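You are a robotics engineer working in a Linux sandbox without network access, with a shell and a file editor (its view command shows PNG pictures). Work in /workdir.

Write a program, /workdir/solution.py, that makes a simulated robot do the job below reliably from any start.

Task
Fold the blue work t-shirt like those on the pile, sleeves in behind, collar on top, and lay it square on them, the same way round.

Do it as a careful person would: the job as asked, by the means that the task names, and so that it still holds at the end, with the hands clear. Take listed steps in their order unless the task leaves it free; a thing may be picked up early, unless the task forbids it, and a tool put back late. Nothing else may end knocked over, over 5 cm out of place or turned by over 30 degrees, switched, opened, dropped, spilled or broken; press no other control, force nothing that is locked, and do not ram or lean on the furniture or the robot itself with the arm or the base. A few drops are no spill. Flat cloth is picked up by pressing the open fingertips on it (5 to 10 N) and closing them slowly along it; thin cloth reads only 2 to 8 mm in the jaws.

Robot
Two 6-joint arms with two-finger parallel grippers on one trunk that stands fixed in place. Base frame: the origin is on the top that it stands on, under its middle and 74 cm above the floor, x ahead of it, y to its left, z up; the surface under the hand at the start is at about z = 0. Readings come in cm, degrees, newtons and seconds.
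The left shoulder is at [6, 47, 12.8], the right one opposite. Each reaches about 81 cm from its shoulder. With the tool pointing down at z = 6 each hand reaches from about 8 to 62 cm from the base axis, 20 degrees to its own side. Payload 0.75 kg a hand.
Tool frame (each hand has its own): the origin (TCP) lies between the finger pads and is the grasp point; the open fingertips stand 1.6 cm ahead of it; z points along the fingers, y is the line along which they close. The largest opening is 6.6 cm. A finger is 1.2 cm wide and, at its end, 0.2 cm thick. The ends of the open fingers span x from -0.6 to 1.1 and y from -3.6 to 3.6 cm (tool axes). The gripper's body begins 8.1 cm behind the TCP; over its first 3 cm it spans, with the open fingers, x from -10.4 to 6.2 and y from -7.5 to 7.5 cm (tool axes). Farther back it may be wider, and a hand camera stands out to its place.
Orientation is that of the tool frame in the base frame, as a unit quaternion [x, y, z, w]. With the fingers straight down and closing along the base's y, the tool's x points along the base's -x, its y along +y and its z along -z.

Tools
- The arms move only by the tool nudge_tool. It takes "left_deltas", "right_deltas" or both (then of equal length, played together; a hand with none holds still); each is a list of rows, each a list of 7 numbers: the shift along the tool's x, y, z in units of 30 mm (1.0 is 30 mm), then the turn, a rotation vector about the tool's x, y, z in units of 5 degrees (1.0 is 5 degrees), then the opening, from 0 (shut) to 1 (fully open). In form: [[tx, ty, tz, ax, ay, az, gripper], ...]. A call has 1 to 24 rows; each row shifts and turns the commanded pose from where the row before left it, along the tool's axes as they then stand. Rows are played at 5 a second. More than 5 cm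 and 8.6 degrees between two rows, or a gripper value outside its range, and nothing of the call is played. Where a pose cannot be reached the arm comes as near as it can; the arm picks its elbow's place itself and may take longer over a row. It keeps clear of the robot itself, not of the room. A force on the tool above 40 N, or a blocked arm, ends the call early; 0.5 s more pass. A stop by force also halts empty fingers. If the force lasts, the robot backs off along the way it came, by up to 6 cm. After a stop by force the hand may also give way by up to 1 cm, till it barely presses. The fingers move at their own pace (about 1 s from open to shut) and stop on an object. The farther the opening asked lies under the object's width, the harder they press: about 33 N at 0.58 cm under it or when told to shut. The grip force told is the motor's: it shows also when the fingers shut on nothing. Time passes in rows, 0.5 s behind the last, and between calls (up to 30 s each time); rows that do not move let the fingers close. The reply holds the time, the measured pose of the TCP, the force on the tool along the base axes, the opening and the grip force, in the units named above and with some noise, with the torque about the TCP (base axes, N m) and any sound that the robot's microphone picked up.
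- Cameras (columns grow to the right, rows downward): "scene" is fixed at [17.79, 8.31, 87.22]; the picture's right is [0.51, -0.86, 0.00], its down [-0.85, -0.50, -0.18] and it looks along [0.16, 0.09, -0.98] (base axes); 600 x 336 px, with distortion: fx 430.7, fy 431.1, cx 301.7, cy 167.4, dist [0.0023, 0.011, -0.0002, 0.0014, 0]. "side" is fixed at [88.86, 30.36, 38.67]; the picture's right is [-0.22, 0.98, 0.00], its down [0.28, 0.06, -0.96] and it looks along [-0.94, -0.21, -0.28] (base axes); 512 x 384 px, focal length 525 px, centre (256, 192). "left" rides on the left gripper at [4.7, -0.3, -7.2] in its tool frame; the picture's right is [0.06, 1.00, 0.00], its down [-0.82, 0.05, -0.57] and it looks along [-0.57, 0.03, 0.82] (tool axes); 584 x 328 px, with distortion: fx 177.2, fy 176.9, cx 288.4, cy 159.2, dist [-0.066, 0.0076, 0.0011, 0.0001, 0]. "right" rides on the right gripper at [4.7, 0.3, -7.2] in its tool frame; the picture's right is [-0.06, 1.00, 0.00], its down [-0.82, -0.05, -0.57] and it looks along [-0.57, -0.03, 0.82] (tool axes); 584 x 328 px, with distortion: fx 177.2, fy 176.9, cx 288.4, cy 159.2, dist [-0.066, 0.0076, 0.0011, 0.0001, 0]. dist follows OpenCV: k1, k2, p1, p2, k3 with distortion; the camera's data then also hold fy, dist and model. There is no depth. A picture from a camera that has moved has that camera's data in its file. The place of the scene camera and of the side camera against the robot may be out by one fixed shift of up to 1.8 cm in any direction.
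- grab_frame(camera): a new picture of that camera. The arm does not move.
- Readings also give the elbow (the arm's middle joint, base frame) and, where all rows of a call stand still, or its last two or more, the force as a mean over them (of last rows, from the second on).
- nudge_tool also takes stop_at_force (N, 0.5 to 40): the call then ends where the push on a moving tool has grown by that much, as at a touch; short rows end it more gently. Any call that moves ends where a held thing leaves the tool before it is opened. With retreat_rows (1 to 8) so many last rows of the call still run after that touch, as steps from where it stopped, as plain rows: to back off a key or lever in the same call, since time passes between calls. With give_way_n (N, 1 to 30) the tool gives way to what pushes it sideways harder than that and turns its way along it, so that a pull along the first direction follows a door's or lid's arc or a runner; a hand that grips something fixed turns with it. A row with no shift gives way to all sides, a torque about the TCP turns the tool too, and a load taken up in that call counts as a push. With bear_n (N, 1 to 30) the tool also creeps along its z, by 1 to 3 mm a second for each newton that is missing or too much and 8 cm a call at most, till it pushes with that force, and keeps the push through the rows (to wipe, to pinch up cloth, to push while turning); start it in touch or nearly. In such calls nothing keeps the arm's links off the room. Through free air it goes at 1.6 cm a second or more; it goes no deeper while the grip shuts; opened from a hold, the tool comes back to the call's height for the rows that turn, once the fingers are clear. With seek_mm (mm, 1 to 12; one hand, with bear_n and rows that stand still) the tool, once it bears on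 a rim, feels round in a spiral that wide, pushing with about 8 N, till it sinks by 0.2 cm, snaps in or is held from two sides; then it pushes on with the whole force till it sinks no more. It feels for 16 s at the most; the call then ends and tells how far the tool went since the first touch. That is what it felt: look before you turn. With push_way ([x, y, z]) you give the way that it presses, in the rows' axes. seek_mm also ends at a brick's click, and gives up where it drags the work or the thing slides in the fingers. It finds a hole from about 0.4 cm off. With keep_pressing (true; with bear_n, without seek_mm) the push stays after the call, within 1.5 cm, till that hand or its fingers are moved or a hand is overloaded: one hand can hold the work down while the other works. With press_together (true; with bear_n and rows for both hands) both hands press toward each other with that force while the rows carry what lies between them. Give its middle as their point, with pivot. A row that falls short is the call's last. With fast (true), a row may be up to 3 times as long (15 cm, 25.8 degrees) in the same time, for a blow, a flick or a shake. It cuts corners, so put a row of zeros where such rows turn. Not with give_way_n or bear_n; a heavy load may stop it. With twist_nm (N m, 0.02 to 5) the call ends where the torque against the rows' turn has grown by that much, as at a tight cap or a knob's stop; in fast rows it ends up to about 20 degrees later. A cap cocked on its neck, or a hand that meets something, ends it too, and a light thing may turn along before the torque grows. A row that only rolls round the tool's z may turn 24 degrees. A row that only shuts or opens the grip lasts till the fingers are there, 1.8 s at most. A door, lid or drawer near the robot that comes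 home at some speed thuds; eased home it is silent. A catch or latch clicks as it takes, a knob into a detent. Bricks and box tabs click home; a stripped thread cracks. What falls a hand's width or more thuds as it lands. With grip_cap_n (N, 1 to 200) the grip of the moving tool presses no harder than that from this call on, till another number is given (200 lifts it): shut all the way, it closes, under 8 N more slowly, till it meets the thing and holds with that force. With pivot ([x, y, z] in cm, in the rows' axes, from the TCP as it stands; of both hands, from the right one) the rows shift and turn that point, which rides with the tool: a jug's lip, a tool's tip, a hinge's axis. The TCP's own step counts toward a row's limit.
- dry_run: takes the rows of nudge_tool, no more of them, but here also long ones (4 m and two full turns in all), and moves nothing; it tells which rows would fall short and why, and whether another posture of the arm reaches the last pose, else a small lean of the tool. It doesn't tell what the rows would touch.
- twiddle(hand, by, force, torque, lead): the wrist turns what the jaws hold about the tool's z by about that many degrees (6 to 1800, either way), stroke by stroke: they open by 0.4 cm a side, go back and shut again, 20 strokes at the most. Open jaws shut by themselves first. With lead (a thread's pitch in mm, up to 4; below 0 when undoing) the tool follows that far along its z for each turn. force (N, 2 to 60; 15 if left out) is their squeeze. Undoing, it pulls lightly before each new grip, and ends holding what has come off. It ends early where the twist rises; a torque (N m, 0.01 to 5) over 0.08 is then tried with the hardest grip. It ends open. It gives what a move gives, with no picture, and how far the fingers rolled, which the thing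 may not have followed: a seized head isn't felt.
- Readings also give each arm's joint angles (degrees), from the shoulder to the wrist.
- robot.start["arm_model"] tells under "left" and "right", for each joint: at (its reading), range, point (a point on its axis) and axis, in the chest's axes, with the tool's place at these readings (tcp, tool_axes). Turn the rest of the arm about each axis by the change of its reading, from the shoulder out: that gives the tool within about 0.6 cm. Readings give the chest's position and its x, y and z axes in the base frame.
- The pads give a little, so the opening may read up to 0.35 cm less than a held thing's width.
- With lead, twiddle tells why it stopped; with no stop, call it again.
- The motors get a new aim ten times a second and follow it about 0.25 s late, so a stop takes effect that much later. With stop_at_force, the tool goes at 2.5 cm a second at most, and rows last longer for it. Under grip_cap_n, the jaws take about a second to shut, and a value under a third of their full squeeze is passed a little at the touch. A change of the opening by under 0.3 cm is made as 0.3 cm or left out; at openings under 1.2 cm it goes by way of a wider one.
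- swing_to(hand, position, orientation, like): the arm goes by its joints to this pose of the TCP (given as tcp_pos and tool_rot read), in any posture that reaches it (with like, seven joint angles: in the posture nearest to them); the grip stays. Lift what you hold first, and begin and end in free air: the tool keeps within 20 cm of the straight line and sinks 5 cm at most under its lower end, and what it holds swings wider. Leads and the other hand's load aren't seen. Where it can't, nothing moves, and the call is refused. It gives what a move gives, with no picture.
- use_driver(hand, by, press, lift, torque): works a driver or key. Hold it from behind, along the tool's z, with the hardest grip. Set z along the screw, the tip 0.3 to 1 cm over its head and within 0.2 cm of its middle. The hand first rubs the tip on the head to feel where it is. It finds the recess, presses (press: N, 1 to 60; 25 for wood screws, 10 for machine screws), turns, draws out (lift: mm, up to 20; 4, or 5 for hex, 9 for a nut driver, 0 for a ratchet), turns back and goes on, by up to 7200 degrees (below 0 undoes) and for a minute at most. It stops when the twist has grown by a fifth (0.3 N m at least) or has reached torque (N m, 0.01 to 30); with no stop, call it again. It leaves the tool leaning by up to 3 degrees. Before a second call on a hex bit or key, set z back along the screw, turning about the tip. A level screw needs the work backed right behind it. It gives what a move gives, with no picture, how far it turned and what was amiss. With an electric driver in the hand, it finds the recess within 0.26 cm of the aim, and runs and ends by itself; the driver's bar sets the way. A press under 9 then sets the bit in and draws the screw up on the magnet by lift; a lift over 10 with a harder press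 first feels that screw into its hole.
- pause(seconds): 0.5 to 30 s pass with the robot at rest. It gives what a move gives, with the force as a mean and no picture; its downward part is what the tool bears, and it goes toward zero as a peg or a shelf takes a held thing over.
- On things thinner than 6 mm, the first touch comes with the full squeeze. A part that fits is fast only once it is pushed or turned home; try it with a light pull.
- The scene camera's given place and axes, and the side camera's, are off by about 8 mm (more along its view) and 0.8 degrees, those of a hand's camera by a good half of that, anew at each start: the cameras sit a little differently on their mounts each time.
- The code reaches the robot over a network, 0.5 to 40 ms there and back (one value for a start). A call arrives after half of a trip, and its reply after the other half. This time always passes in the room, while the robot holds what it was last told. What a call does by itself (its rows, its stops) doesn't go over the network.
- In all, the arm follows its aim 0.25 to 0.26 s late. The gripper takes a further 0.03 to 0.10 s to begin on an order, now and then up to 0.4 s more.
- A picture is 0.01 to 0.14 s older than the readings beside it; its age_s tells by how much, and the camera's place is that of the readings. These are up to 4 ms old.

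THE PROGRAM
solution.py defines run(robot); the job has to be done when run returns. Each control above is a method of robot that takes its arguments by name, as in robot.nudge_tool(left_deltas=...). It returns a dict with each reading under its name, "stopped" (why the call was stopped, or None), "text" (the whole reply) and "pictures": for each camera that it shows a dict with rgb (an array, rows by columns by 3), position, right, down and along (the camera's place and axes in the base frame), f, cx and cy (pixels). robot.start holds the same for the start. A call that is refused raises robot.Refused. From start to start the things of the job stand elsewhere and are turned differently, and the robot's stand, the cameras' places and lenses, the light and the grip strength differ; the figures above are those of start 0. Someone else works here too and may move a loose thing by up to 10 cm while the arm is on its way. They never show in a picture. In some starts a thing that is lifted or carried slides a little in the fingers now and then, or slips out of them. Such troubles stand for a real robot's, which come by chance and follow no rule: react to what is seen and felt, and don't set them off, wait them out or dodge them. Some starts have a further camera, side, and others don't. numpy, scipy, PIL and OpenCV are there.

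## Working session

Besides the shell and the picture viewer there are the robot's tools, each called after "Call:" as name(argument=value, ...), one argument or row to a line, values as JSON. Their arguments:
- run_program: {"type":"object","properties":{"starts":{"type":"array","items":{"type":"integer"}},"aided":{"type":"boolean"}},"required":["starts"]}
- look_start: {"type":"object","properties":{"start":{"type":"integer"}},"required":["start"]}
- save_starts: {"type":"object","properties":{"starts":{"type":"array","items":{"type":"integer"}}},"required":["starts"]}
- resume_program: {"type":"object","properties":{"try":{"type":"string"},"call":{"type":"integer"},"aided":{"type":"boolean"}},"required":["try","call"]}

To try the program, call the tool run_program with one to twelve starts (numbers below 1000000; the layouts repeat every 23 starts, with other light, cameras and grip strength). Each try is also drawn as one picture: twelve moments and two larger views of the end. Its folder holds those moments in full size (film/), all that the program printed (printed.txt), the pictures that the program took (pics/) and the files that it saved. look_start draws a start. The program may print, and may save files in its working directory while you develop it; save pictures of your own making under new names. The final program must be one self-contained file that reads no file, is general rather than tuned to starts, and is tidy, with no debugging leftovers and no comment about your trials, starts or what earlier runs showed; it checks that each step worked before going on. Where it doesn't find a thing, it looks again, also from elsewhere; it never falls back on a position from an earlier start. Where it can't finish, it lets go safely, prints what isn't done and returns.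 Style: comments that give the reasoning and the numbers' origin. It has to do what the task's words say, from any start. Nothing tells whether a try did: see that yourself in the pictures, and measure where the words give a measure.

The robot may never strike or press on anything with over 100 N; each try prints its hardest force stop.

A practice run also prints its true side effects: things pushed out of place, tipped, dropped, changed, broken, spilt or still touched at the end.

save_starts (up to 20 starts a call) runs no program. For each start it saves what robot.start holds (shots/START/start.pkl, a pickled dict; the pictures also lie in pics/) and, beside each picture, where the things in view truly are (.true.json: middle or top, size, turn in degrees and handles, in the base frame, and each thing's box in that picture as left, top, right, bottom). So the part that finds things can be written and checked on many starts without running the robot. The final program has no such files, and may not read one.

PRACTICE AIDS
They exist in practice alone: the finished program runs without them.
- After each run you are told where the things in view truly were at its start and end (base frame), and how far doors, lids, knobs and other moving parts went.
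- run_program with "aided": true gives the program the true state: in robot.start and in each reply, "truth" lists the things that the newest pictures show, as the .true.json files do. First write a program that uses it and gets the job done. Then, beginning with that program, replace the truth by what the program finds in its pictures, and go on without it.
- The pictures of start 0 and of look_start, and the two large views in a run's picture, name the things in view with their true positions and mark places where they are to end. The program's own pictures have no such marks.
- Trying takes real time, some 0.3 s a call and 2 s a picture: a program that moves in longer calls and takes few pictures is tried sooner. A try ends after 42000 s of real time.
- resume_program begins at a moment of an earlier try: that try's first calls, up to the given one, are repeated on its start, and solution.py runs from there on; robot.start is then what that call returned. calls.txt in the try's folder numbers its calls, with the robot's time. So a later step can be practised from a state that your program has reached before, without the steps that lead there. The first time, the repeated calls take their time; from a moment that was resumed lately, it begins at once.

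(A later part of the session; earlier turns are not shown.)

View /workdir/out/a.png

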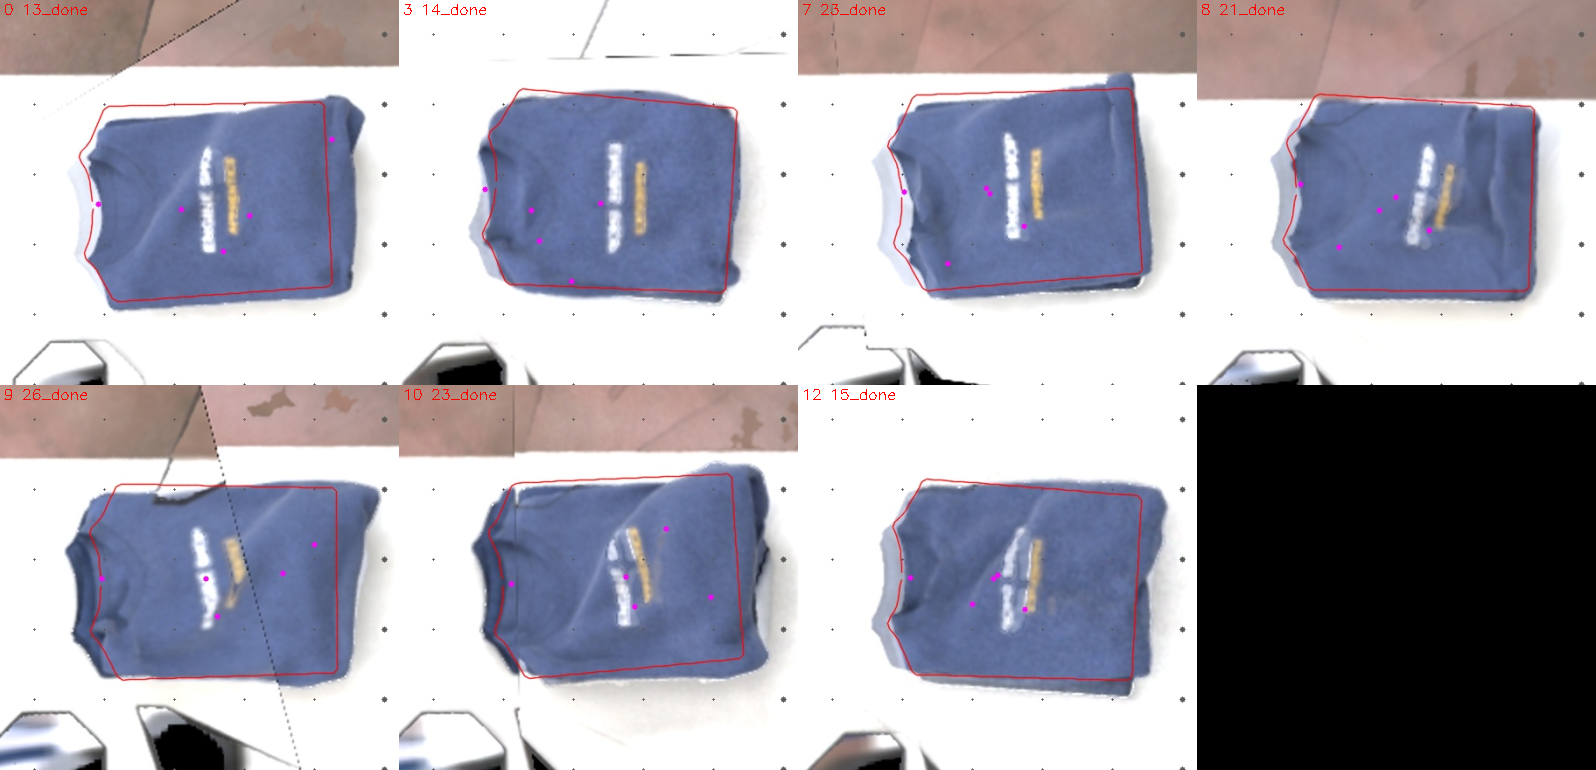

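View /workdir/out/b.png

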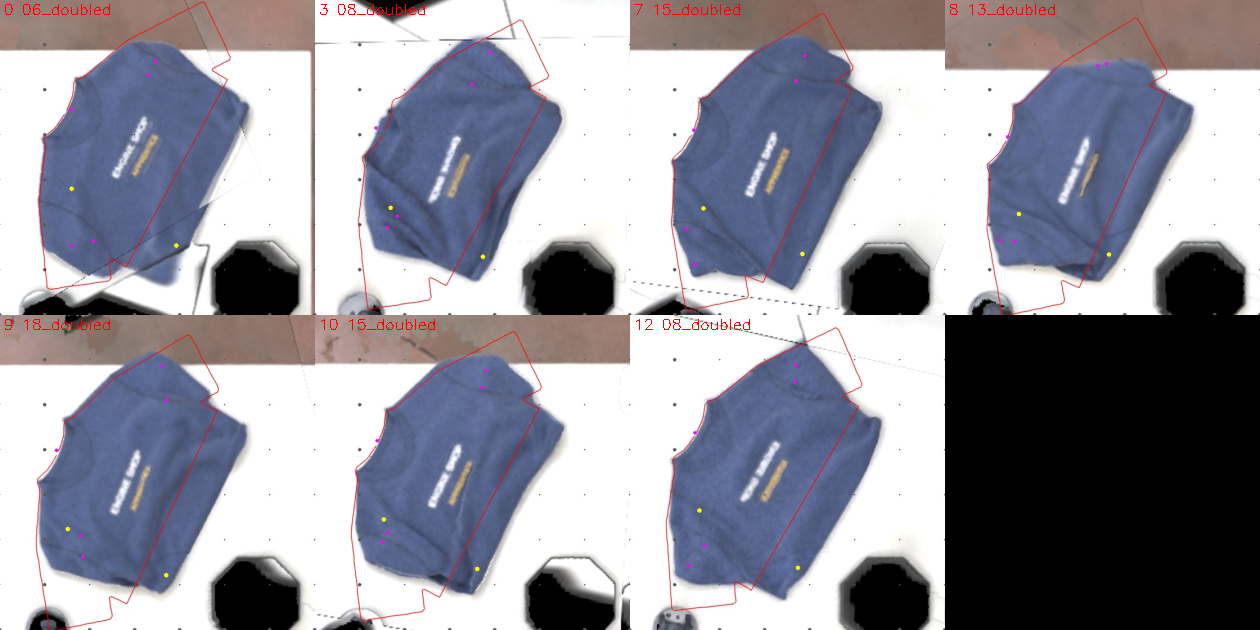

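View /workdir/out/c.png

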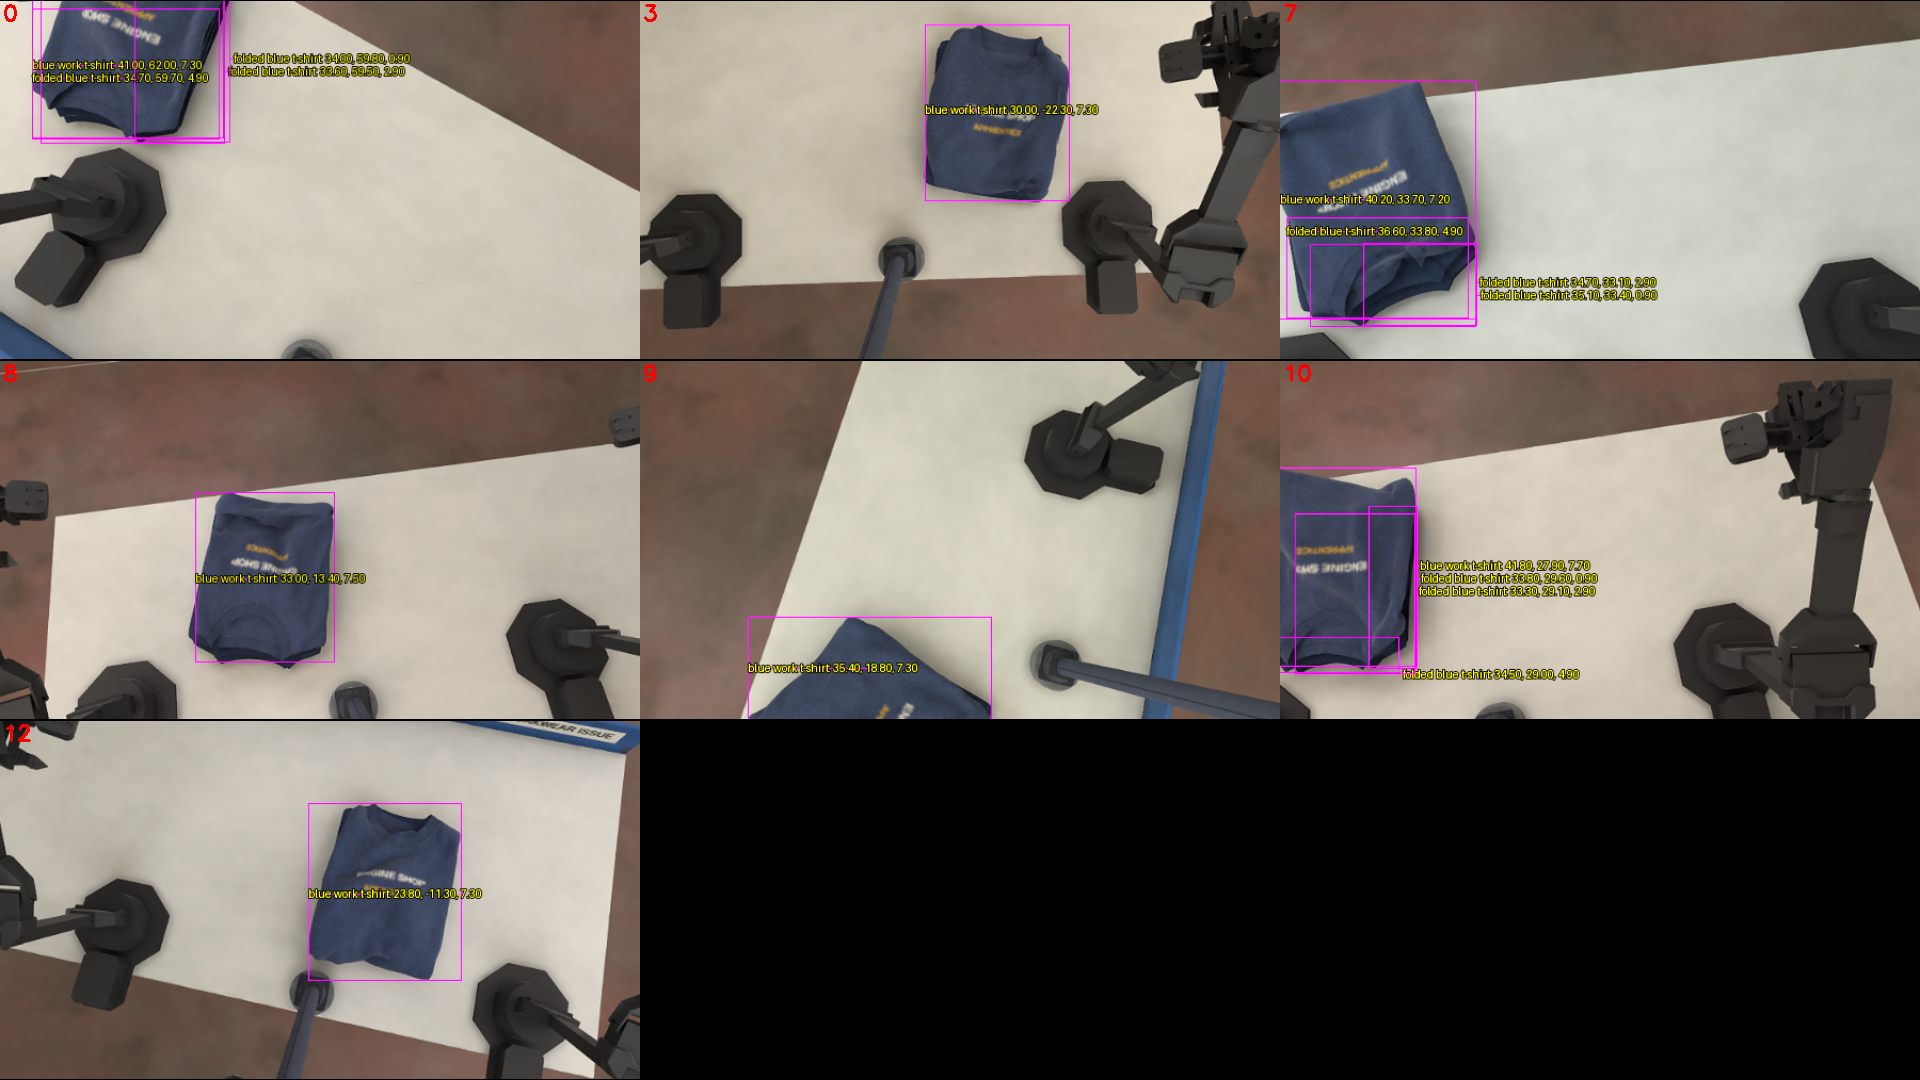

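```bash
cd /workdir && ls && wc -l src/*.py && cat src/job.py
```

```text
bak
old
out
pics
runs
shots
solution.py
src
start0
tools
  169 src/arms.py
   44 src/dbg.py
  504 src/job.py
   82 src/shove.py
  169 src/sight.py
  146 src/vision.py
   21 src/xp.py
 1135 total
from shove import *
import copy

LOOKOUT = {h: [30, 50 * SIGN[h], 40, -90 * SIGN[h], 1, 0, 0] for h in BOTH}
INK_U, INK_V = -.5, 18.4
PACKET_LENGTH = 36.3
HEM_HALF = 28.7
SHOULDER_HOLD = 17.2, 7.1
FOLD_U = -14.2
DIAGONAL = 66.
LEAN = 14
CAP = 190  # DBG
U, V = SHIRT.u, SHIRT.v

def inward(plan, tip):
    near = GRID[plan.cloth & (np.linalg.norm(GRID - tip, axis=-1) < 4)]
    if not len(near):
        raise Stopped('no cloth where it should lie')
    return unit(near.mean(0) - tip)

def bluntness(plan, scale=3):
    return np.where(plan.cloth, cv2.GaussianBlur(plan.cloth.astype(np.float32), (0, 0), scale * PX), np.inf)

def tips(plan):
    """Tips of the cloth's outline, the sharpest first."""
    around, found = bluntness(plan), []
    around = np.where(around < .45, around - .7 * bluntness(plan, 10).clip(0, 1), np.inf)
    while len(found) < 6 and around.min() < np.inf:
        found.append(GRID[np.unravel_index(around.argmin(), around.shape)])
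        around[np.linalg.norm(GRID - found[-1], axis=-1) < 8] = np.inf
    return found

def hem_corners(plan):
    part = np.hypot(U - HALF_BODY, V - LENGTH) < 22
    points = SHIRT.points[part] - [HALF_BODY, -LENGTH]
    pose, share = plan.fit(points, SHIRT.normals[part], plan.search(points, SHIRT.normals[part], range(0, 360, 10)))
    log('  # corner', rr(pose), round(share, 2))  # DBG
    return [pose[:2]] if share > .9 else []

def at_tip(plan, tip, inset):
    into = inward(plan, tip)
    return (*(tip + inset * into), angle(into) + 90)

def edge_at(plan, pose, side, v):
    """u of the cloth's edge on one side."""
    return local(pose, plan.rim(spot(pose, 0, v), pose[2] + 90 - 90 * side))[0]

def find_print(plan, pose, least=7):
    """Middle and direction of the white line of print near where it belongs, or None."""
    u, v = np.moveaxis(local(pose, GRID) * [1, -1], -1, 0)
    chest = plan.cloth & (plan.distance < -1.5) & (np.abs(u) < 15) & (np.abs(v - INK_V - 1) < 10)
    white = plan.ink(chest)[0] if chest.any() else []
    log('  # ink', len(white) / PX**2, round(least, 1))  # DBG
    if len(white) < least * PX**2:
        return None
    white = local(pose, white)
    slope = np.polyfit(*white.T, 1)[0]
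    return np.r_[placed(pose, np.percentile(white, [4, 96], axis=0).mean(0)), pose[2] + np.degrees(np.arctan(slope))]

def shows_back(plan, pose):
    """Whether the place of the print is in view and bare."""
    line = np.array([spot(pose, u, INK_V) for u in range(-8, 9)])
    in_view = (sample(plan.trusted, line) * (sample(plan.distance, line) < -3)).mean()
    return in_view > .3 and find_print(plan, pose, 6 * in_view) is None

def find_open(plan):
    """Pose of the hem of a shirt that lies open with its collar toward +y, and how well it fits."""
    part = (U > -12) & (U < 30)
    pose = plan.search(SHIRT.points[part], SHIRT.normals[part], range(-30, 31, 5), (np.zeros(2), np.array([31, 32]), 25))
    pose, whole = plan.fit_part(part, pose)
    hem, hem_share = plan.fit_part((U > -10) & (V > 40), pose)
    top, top_share = plan.fit_near(SHIRT, pose, 14, 4, 15)
    return hem, hem_share, top, top_share

class Job:
    def __init__(s, robot):
        s.robot, s.arms = robot, Arms(robot)
        s.table = s.pile = s.scene = None
        s.misses, s.on_pile = 0, False

    def mirror(s, views=()):
        s.arms.swap()
        for v in (s.scene, *views):
            v.mirror()
        s.table = s.table[[0, 1, 3, 2]]
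        s.pile, s.home = mirrored(s.pile), mirrored(s.home)

    def face_pile(s, views=()):
        if s.home[1] < 0:
            s.mirror(views)

    def shoot(s, hands, lean=0):
        a, poses = s.arms, {h: LOOKOUT[h][:6] + [lean * SIGN[h]] for h in hands}
        if any(np.abs(a.pose[h] - poses[h]).max() > 1 for h in hands):
            a.go(poses, step=13)
        cameras = ['scene'] * (not lean) + [a.name[h] for h in hands]
        replies = [s.robot.grab_frame(camera=c) for c in cameras]
        remember(s, replies)  # DBG
        return [View(r['pictures'][c], a.side) for r, c in zip(replies, cameras)]

    def views(s, hands=BOTH):
        views = s.shoot(hands)
        views[0].pos, views[0].axes = s.scene.pos, s.scene.axes
        if hands:
            register(views[1:], np.array([HAND_SPREAD] * len(hands)), s.table)
        return views

    def look(s, hands=BOTH, z=.4, hanging=False):
        return Plan(s.views(hands), s.table, z, s.pile, hanging)

    def survey(s):
        s.arms.go({h: [None, None, max(28, s.arms.pose[h][2])] for h in BOTH})
        outward = s.shoot(BOTH, 22)
        views = s.shoot(BOTH) + outward
        s.table = register(views, np.array([SCENE_SPREAD] + [HAND_SPREAD] * 4))
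        s.scene = copy.copy(views[0])
        s.pile = find_pile(views, s.table)
        if s.pile is None:
            raise Stopped('the pile is not to be seen')
        s.home = s.pile.copy()
        log('  # table', rr(s.table), 'pile', rr(s.pile), 1.0, [v.marks for v in views])  # DBG
        return views

    def far_edge(s):
        return np.nan_to_num(s.table[0], nan=70)

    def refind_pile(s, views):
        top = PILE_TOP + 2 * s.on_pile
        seen = find_pile(views, s.table, s.pile, top)
        if seen is None:
            outward = s.shoot(BOTH, 22)
            register(outward, np.array([HAND_SPREAD] * 2), s.table)
            seen = find_pile(views + outward, s.table, s.pile, top)
        if seen is None:
            raise Stopped('the pile is not to be seen')
        log('  # pile', rr(seen), 'wanted', rr(s.pile), 1)  # DBG
        s.pile = seen

    def push_pile(s, shove, hand, lean):
        """One shove; tells whether it ran to its end."""
        a, start, done = s.arms, s.pile, False
        _, touch, facing = shoved(start, shove, .5)
        off = wrap(facing - azimuth(hand, touch))
        off -= 180 * np.sign(off) * (abs(off) + abs(facing - shoved(start, shove)[2]) > 135)
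        twist = azimuth(hand, touch) + off - facing
        def at(share, clear, z=2.3 - lean / 70, **how):
            _, touch, facing = shoved(start, shove, share)
            return {hand: [*(touch - clear * heading(facing)), z, facing + twist, 1, *lean * heading(facing)], **how}
        path = 20 * np.linalg.norm(shoved(start, shove, .05)[1] - shoved(start, shove, 0)[1])
        marks = [m for m in (1, 2.4) if m < path - .5] + list(np.linspace(min(4.2, path), path, 1 + int(path / 2.2)))
        try:
            a.go(at(0, 4, 21, ease=56), at(0, 4, 11, ease=57), at(0, 4, 4.2, step=3), ease=58.8)
            s.pile = shoved(start, shove, .3)[0]
            a.go(at(0, 3), at(0, 1, rows=2), *[at(m / path, 1) for m in marks], {'rows': 1}, ease=58.8)
            s.pile, done = shoved(start, shove)[0], True
        except Stopped as why:
            log('STOPPED push', why)  # DBG
        back, z = a.pose[hand][:2] - 3 * heading(a.pose[hand][3] - twist), max(4, a.pose[hand][2])
        a.go({hand: [*back, z], 'ease': 58.8}, {hand: [*back, max(22, z)], 'step': 7}, {hand: LOOKOUT[hand]})
        return done

    def slide_pile(s, goal, slack, views):
        goal, slack, route, barred = np.array(goal, float), np.array(slack, float), None, []
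        s.refind_pile(views)
        for count in range(12):
            if misfit(s.pile, goal, slack) < 1 + .1 * np.clip(count - 3, 0, 4):
                break
            if route is None:
                from_cloth = Plan(views, s.table, pile=s.pile, hanging=True).distance
                route = Route(goal, slack, s.table, np.maximum(from_cloth, 99 * s.on_pile), LEAN * s.on_pile)
            move = route.next_shove(s.pile, barred)
            if move is None:
                break
            log('  # shove', rr(s.pile), rr(move[0]), move[1], 'goal', rr(goal))  # DBG
            barred = [] if s.push_pile(*move, route.lean) else barred + [move[0][0]]
            views = s.views()
            s.refind_pile(views)
        if misfit(s.pile, goal, slack) > 1.8:
            raise Stopped('the pile does not slide into place')
        return views

    def make_room(s, views):
        s.face_pile(views)
        if s.pile[1] < 49:
            y = min(54, np.nan_to_num(s.table[2], nan=99) - 17.2)
            views = s.slide_pile([39, y, 90 * np.sign(wrap(s.home[2]))], [4.5, 2.5, 10], views)
        return views

    def middle(s, margin=0.):
        return np.sign(s.pile[1]) * min(np.clip(abs(s.pile[1]) - 51, -3, 0), -margin)

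    def pair(s, x, y, z, span):
        return {h: [np.broadcast_to(x, 2)[i], y + SIGN[h] * span / 2, z, None, 0, 0, 0] for i, h in enumerate(BOTH)}

    def stretch(s, x, y, z, span, step, most):
        a = s.arms
        way = s.pair(x, y, z, span)
        a.go({h: [None, None, max(15, a.pose[h][2]), None, 0] for h in BOTH}, {h: way[h][:3] + [OUT, 0, 0, 0] for h in BOTH}, step=7)
        while True:
            a.check(BOTH)
            reached = np.linalg.norm(a.at(P) - a.at(N))
            if span - reached > 2 or span >= most:
                log('  # span', round(reached, 1))  # DBG
                return reached
            span += step
            a.go(s.pair(x, y, z, span))

    def lift(s, hand, place):
        """Pinches one spot, lifts it, and mirrors so that N holds it."""
        a = s.arms
        a.pinch({hand: (*place, 20 * np.cos(np.radians(place[2] - 90 - azimuth(hand, place))))}, gap=.55, above=14)
        if hand == P:
            s.mirror()
        if a.pose[P][4] == 0:
            a.release([P])
        a.go({N: [None, None, 25, None, 0]}, step=6)

    def take_corner(s, views):
        s.face_pile(views)
        plan = Plan(views, s.table, pile=s.pile, hanging=True)
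        spots = [at_tip(plan, tip, 2.6) for tip in hem_corners(plan) + tips(plan)]
        note('heap', plan, dots=[p[:2] for p in spots[:2]])  # DBG
        choices = [(min(BOTH, key=lambda h: max(radius(h, p[:2]), 62) + SIGN[h] + 99 * (not can_pinch(h, p))), p) for p in spots if p[0] < s.far_edge() - 2]
        choices = [choice for choice in choices if can_pinch(*choice)]
        if not choices:
            raise Stopped('no corner of the shirt is in reach')
        s.misses += 1
        s.lift(*choices[(s.misses - 1) % len(choices)])
        s.misses = 0

    def take_sleeve(s):
        """With the diagonal trailed, P lets go and takes the free sleeve."""
        s.arms.release([P])
        plan = s.look([P], hanging=True)
        spots = [p for p in (at_tip(plan, tip, 2.6) for tip in tips(plan)) if can_pinch(P, p)]
        spots.sort(key=lambda p: p[0] + .5 * abs(p[1] - s.middle(6)))
        note('sleeve', plan, dots=[p[:2] for p in spots[:1]])  # DBG
        if not spots:
            raise Stopped('the free sleeve is not to be seen')
        s.lift(P, spots[0])

    def take_tail(s):
        a = s.arms
        a.go({N: [None, None, max(25, a.pose[N][2]), None, 0, 0, 0]}, {N: [28, -24, 77, OUT], P: LOOKOUT[P]}, step=8)
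        for top, start in (75, -9), (61, 2), (47, 10):
            a.go({N: [27, start, top, OUT], 'step': 4}, {'rows': 3}, {N: [34, start - 31, top - 26, OUT]}, step=4.9)
            a.check([N])
            plan = s.look([P], hanging=True)
            cloth = GRID[plan.cloth]
            if len(cloth):
                place = at_tip(plan, cloth[(cloth @ [-.2, 1]).argmax()], 3.)
                note('tail', plan, dots=[place[:2]])  # DBG
                if can_pinch(P, place) and place[1] > start - 20:
                    a.pinch({P: place}, gap=.6)
                    return s.stretch(36, s.middle(5), 52, top - 21, 4.5, 76)
        raise Stopped('the tail is not to be seen')

    def find_shoulder(s):
        """With the diagonal trailed over the table; mirrors so that N has the hem's corner."""
        views, part, found = s.views([]), (U < 9) & (V < 40), []
        corner = np.array([2 - HALF_BODY, 2 - LENGTH])
        for _ in range(2):
            plan, held = Plan(views, s.table, pile=s.pile), s.arms.at(N)[:2]
            pose = plan.search(SHIRT.points[part], SHIRT.normals[part], range(30, 66, 5), (corner, held, 7))
            pose = plan.fit_part((U < 8) & (U > -30) & (V < 14), pose)[0]
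            collar, shoulder = (plan.traces(pose, part) for part in ((np.abs(U) < 9) & (V < 5), (U < -9) & (U > -30) & (V < 14)))
            place = (*spot(pose, -SHOULDER_HOLD[0], SHOULDER_HOLD[1]), pose[2] + 20)
            likely = 36 < pose[2] < 60 and np.linalg.norm(placed(pose, corner) - held) < 16.5 and can_pinch(P, place)
            back = shows_back(Plan(views, s.table + [9, 0, 0, 0], pile=s.pile), pose)
            found.append((likely * (collar > .72) * (shoulder > .68) * (collar + shoulder), back, place))
            note('lobe' + str(len(found)), plan, [placed(pose, SHIRT.corners)], [place[:2]], pose=pose, share=found[-1][0], back=found[-1][1], collar=collar, shoulder=shoulder, d=np.linalg.norm(placed(pose, corner) - held))  # DBG
            s.mirror(views)
        score, back, place = max(found)
        if score > found[0][0]:
            s.mirror()
        return place if score and not back else None

    def trail(s, span):
        a, y, far = s.arms, s.middle(6), min(s.far_edge() + 7, 67)
        a.go(s.pair(22, y, 50, span), {'rows': 2}, *[s.pair(x, y, z, span) for x, z in ((40, 30), (56, 12), (far, 6))], step=4.9)
        a.check(BOTH)
        place = s.find_shoulder()
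        a.go(s.pair(far - 16, s.middle(6), 5, span - 22), step=6)
        return place

    def lay(s, span):
        a, y, ends = s.arms, s.middle(), np.array([13.5, 10.5])
        a.go(s.pair(66, y, 52, span), {'rows': 2}, step=5)
        a.check(BOTH)
        a.go(*[s.pair(ends + x, y, z, span) for x, z in ((39, 33), (19, 11), (5, 3), (0, 2.2))], step=4.9)
        a.release(BOTH)

    def lay_from_corner(s):
        a, by_sleeve = s.arms, False
        for _ in range(8):
            s.cap()  # DBG
            span = s.take_tail()
            if by_sleeve or span < DIAGONAL:
                s.mirror()
            by_sleeve = False
            if span > DIAGONAL:
                place = s.trail(span)
                if place is None:
                    s.take_sleeve()
                    by_sleeve = True
                    continue
                a.release([P])
                a.pinch({P: place})
                span = s.stretch(46, s.middle(), 54, 50, 4, 66)
                if 49 < span < 62:
                    return s.lay(span - 1)
            a.release([P], up=4)
        raise Stopped('the corners are not found')

    def cap(s):  # DBG
        if s.arms.last['time'] > CAP: raise Stopped('dev cap')  # DBG

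    def find_flat(s, views):
        """Mirrors so that the collar is toward +y; the plan and the hem's pose if the shirt lies flat with its chest up."""
        for _ in range(2):
            plan = Plan(views, s.table, pile=s.pile)
            hem, hem_share, top, top_share = find_open(plan)
            ink = find_print(plan, hem) if hem_share > .75 else None
            near = [edge_at(plan, hem, -1, v) for v in (37, 55)]
            if plan.area > 1500 and hem_share > .6:  # DBG
                note('laid', plan, [placed(top, SHIRT.points[V < 30]), placed(hem, SHIRT.points[V > 35])], hem=hem, top=top, shares=[hem_share, top_share], ink=[] if ink is None else local(hem, ink[:2]), near=near)  # DBG
            if ink is not None and np.linalg.norm(ink[:2] - spot(hem, 0, INK_V - 1)) < 5 and max(near) < -18.5:
                return plan, hem
            s.mirror(views)

    def spread(s, views):
        for _ in range(5):
            flat = s.find_flat(views)
            if flat:
                return flat
            s.cap()  # DBG
            s.take_corner(views)
            s.lay_from_corner()
            views = s.views()
        raise Stopped('the shirt does not lie flat yet')

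    def rod(s, stretch):
        """Poses for both hands that carry what they hold as on a rod; and the rod's present middle and direction."""
        a = s.arms
        between, twist = a.pose[P][:2] - a.pose[N][:2], {h: a.pose[h][3] for h in BOTH}
        half, held = (np.linalg.norm(between) + stretch) / 2, 90 + wrap(angle(between) - 90)
        def line(middle, z, turn, toe=0., lean=0.):
            return {h: [*(middle + SIGN[h] * half * heading(turn)), z, twist[h] + turn - held, 0,
                        *(lean * heading(turn - 90) - SIGN[h] * toe * heading(turn))] for h in BOTH}
        return line, a.pose[N][:2] + between / 2, held

    def double(s, plan, hem):
        a, v = s.arms, LENGTH - HEM_HALF
        near, far = (spot(hem, edge_at(plan, hem, side, v) - 1.7 * side, v) for side in (-1, 1))
        across = heading(hem[2])
        near += across * max(0, 9.5 - near[0])
        far -= across * max(0, far[0] - s.far_edge() + 2)
        note('tuck', plan, dots=[near, far])  # DBG
        if not (can_pinch(P, near) and can_pinch(N, far)):
            raise Stopped('the side seams are out of reach')
        a.pinch({P: (*near, hem[2] + 90), N: (*far, hem[2] + 90, 0, 180 * (s.home[1] < 0))})
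        s.face_pile()
        line, middle, held = s.rod(.4)
        start, end = np.array([[44., -2.], [27., -35.]])
        turn = angle(start - end) + 90
        swing = [line(middle + (start - middle) * k, 45, held + (turn - held) * k) for k in np.linspace(0, 1, 3 + int(abs(turn - held) / 12))]
        a.go(line(middle, 10, held), *swing, {'rows': 4}, step=4.9, ease=58.5)
        a.check(BOTH)
        snap(s, 'hang', ('scene', 'side'))  # DBG
        a.go(*[line(start + (end - start) * k, z, turn) for k, z in ((0, 40), (.64, 15), (.9, 5.5), (1, 3))], {'rows': 1}, step=4, ease=58.5)
        a.release(BOTH)
        return np.r_[start, turn - 180]

    def see_doubled(s, views, guess):
        """Pose of the doubled shirt's neck, its length, and the two places to take it by."""
        plan = Plan(views, s.table, .7, s.pile)
        ends = [plan.rim(spot(guess, u, 22), guess[2] - 90) for u in (-12, 12)]
        pose = np.r_[guess[:2], angle(ends[1] - ends[0])]
        ink = find_print(plan, pose)
        if ink is None:
            note('doubled', plan)  # DBG
            raise Stopped('the chest is not on top')
        pose[:2] = ink[:2] - turned([INK_U * s.arms.side, -INK_V], pose[2])
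        top, share = plan.fit_part((np.abs(U) < 16) & (V < 7), pose)
        length = -local(pose, np.mean(ends, 0))[1]
        foot = spot(pose, np.clip(edge_at(plan, pose, 1, length - 3) - HALF_BODY, -2.5, 2.5), length)
        neck = top[:2] if share > .7 else pose[:2]
        raw = pose  # DBG
        pose = np.r_[neck, angle(neck - foot) - 90]
        length = np.linalg.norm(neck - foot)
        end = plan.rim(spot(pose, FOLD_U, 22), pose[2] - 90) + 2.2 * heading(pose[2] + 90)
        holds = {P: spot(pose, FOLD_U, 11), N: end}
        sides = np.array([[edge_at(plan, pose, side, v) for v in (10, 20, length - 4)] for side in (-1, 1)])  # DBG
        note('doubled', plan, [placed(pose, SHIRT.points[V < 30])], list(holds.values()), pose=pose, raw=raw, top=top, share=share, length=length, ink=[*local(pose, ink[:2]), ink[2] - pose[2]], left=sides[0], right=sides[1])  # DBG
        if abs(length - PACKET_LENGTH) > 5:
            raise Stopped('the cross fold is out of place')
        return pose, length, holds

    def fetch_pile(s, views, pose):
        reach = max(spot(pose, u, v)[1] for u, v in ((-20, 6), (-7, 0), (7, 0)))
        return s.slide_pile([37, max(25.5, reach + 23), 0], [2.5, 3.5, 10], views)

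    def neck_of_print(s, views, z):
        """Pose of the neck of the top shirt on the pile, as its print tells it; None if that is not in view."""
        ink = find_print(Plan(views, s.table, z), np.r_[spot(s.pile, 0, -FOLDED_LENGTH / 2), s.pile[2]])
        return None if ink is None else np.r_[spot(ink, -INK_U * s.arms.side, -INK_V), ink[2]]

    def fold_sides(s, views, pose, length, holds):
        a, neck = s.arms, np.r_[spot(s.pile, 0, -FOLDED_LENGTH / 2), s.pile[2]]
        printed = s.neck_of_print(views, PILE_TOP)
        if printed is not None and misfit(printed, neck, [4, 3, 10]) < 1:
            neck += .8 * (printed - neck)
        s.neck = neck
        goal = np.r_[spot(neck, 0, (PACKET_LENGTH - length) / 2), neck[2]]
        note('ready', Plan(views, s.table, PILE_TOP), [placed(s.pile, PILE.points)], list(holds.values()), pose=pose, pile=s.pile, neck=neck, printed=[] if printed is None else printed)  # DBG
        a.pinch({P: (*holds[P], pose[2], 12), N: (*holds[N], pose[2])}, gap=.95, z=.1, least=.26)
        s.lay_on_pile(pose, goal)

    def lay_on_pile(s, pose, goal):
        a = s.arms
        line, middle, held = s.rod(.8)
        turn, v = held + wrap(goal[2] - pose[2]), -local(pose, middle)[1]
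        def over(w, z, lean=0.):
            return line(spot(goal, 0, v) + w * heading(turn - 90), PILE_TOP + z, turn, 8, lean)
        out = heading(held - 90)
        s.on_pile = True
        a.go(line(middle, 10, held, 8), line(middle + 9 * out, 40, held, 8), line(middle + 10 * out, 56, held, 8), over(-10.5, 51), {'rows': 4}, step=4.5, ease=58.5)
        a.check(BOTH)
        snap(s, 'above')  # DBG
        a.go(over(12, 31), {'rows': 1}, step=3.5, ease=58.5)
        snap(s, 'reverse')  # DBG
        try:
            a.go(over(2, 22, 10), over(-3.5, 11, 25), over(-9.3, 5, 32), over(-13.4, 2.8, 32), {'rows': 1}, step=3.5, ease=58.5)
        except Stopped as why:  # DBG
            log('STOPPED down', why)  # DBG
        snap(s, 'down')  # DBG
        a.release(BOTH)

    def inspect(s):
        views = s.views()
        plan = Plan(views, s.table, PILE_TOP + 1.5)
        neck = s.neck_of_print(views, PILE_TOP + 2.5)
        note('done', plan, [placed(s.pile, PILE.points)], pile=s.pile, neck=[] if neck is None else [*local(s.neck, neck[:2]), neck[2] - s.neck[2]])  # DBG
        snap(s, 'end', ('side',))  # DBG
        return views

    def recover(s):
        """Leaves the shirt in N alone if the table is clear for it, else on the table."""
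        a = s.arms
        held = [h for h in BOTH if a.holds(h)]
        if any(a.pose[h][0] > s.far_edge() - 10 for h in held):
            a.go({h: [min(a.pose[h][0], s.far_edge() - 14), None, max(15, a.pose[h][2])] for h in held}, step=6)
        if held == [P]:
            s.mirror()
        for h in (P,) if held else BOTH:
            if a.pose[h][4] < 1:
                a.release([h], up=4)
            a.go({h: [max(15, a.pose[h][0]), None, max(22, a.pose[h][2])]}, {h: LOOKOUT[h]})
        if s.on_pile and not held:
            s.take_off_pile()
        if a.holds(N) and abs(s.pile[1]) < 44:
            y = -20 * np.sign(s.pile[1])
            a.go({N: [None, None, max(25, a.pose[N][2]), None, 0, 0, 0]}, {N: [28, -10, 70, OUT]}, {N: [32, y, 48, OUT]}, {N: [30, y, 12, OUT]}, step=6)
            a.release([N])
        s.on_pile = False

    def take_off_pile(s):
        views = s.views()
        if Plan(views, s.table, pile=s.pile, hanging=True).area > 300:
            return s.take_corner(views)
        s.face_pile()
        s.arms.pinch({P: (*spot(s.pile, 0, 5), s.pile[2])}, z=PILE_TOP + .4, gap=.7)
        s.mirror()

    def fold(s, plan, hem):
        guess = s.double(plan, hem)
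        views = s.views()
        first = s.see_doubled(views, guess)
        views = s.fetch_pile(views, first[0])
        again = s.see_doubled(views, first[0])
        s.fold_sides(views, *(again if np.linalg.norm(again[2][N] - first[2][N]) > 2.5 else first))
        return s.inspect()

def run(robot):
    job = Job(robot)
    views = job.survey()
    for attempt in range(8):
        try:
            if attempt:
                job.recover()
                if job.arms.holds(N):
                    job.lay_from_corner()
                views = job.views()
                job.refind_pile(views)
            views = job.fold(*job.spread(job.make_room(views)))
            break
        except Stopped as why:
            log('STOPPED', why)  # DBG
            if 'dev cap' in str(why) or robot_time(job) > CAP: return  # DBG
    else:
        print('Not done')
        return  # DBG
    views = job.slide_pile(job.home, [2.3, 2.3, 14], views)
    job.inspect()  # DBG
```

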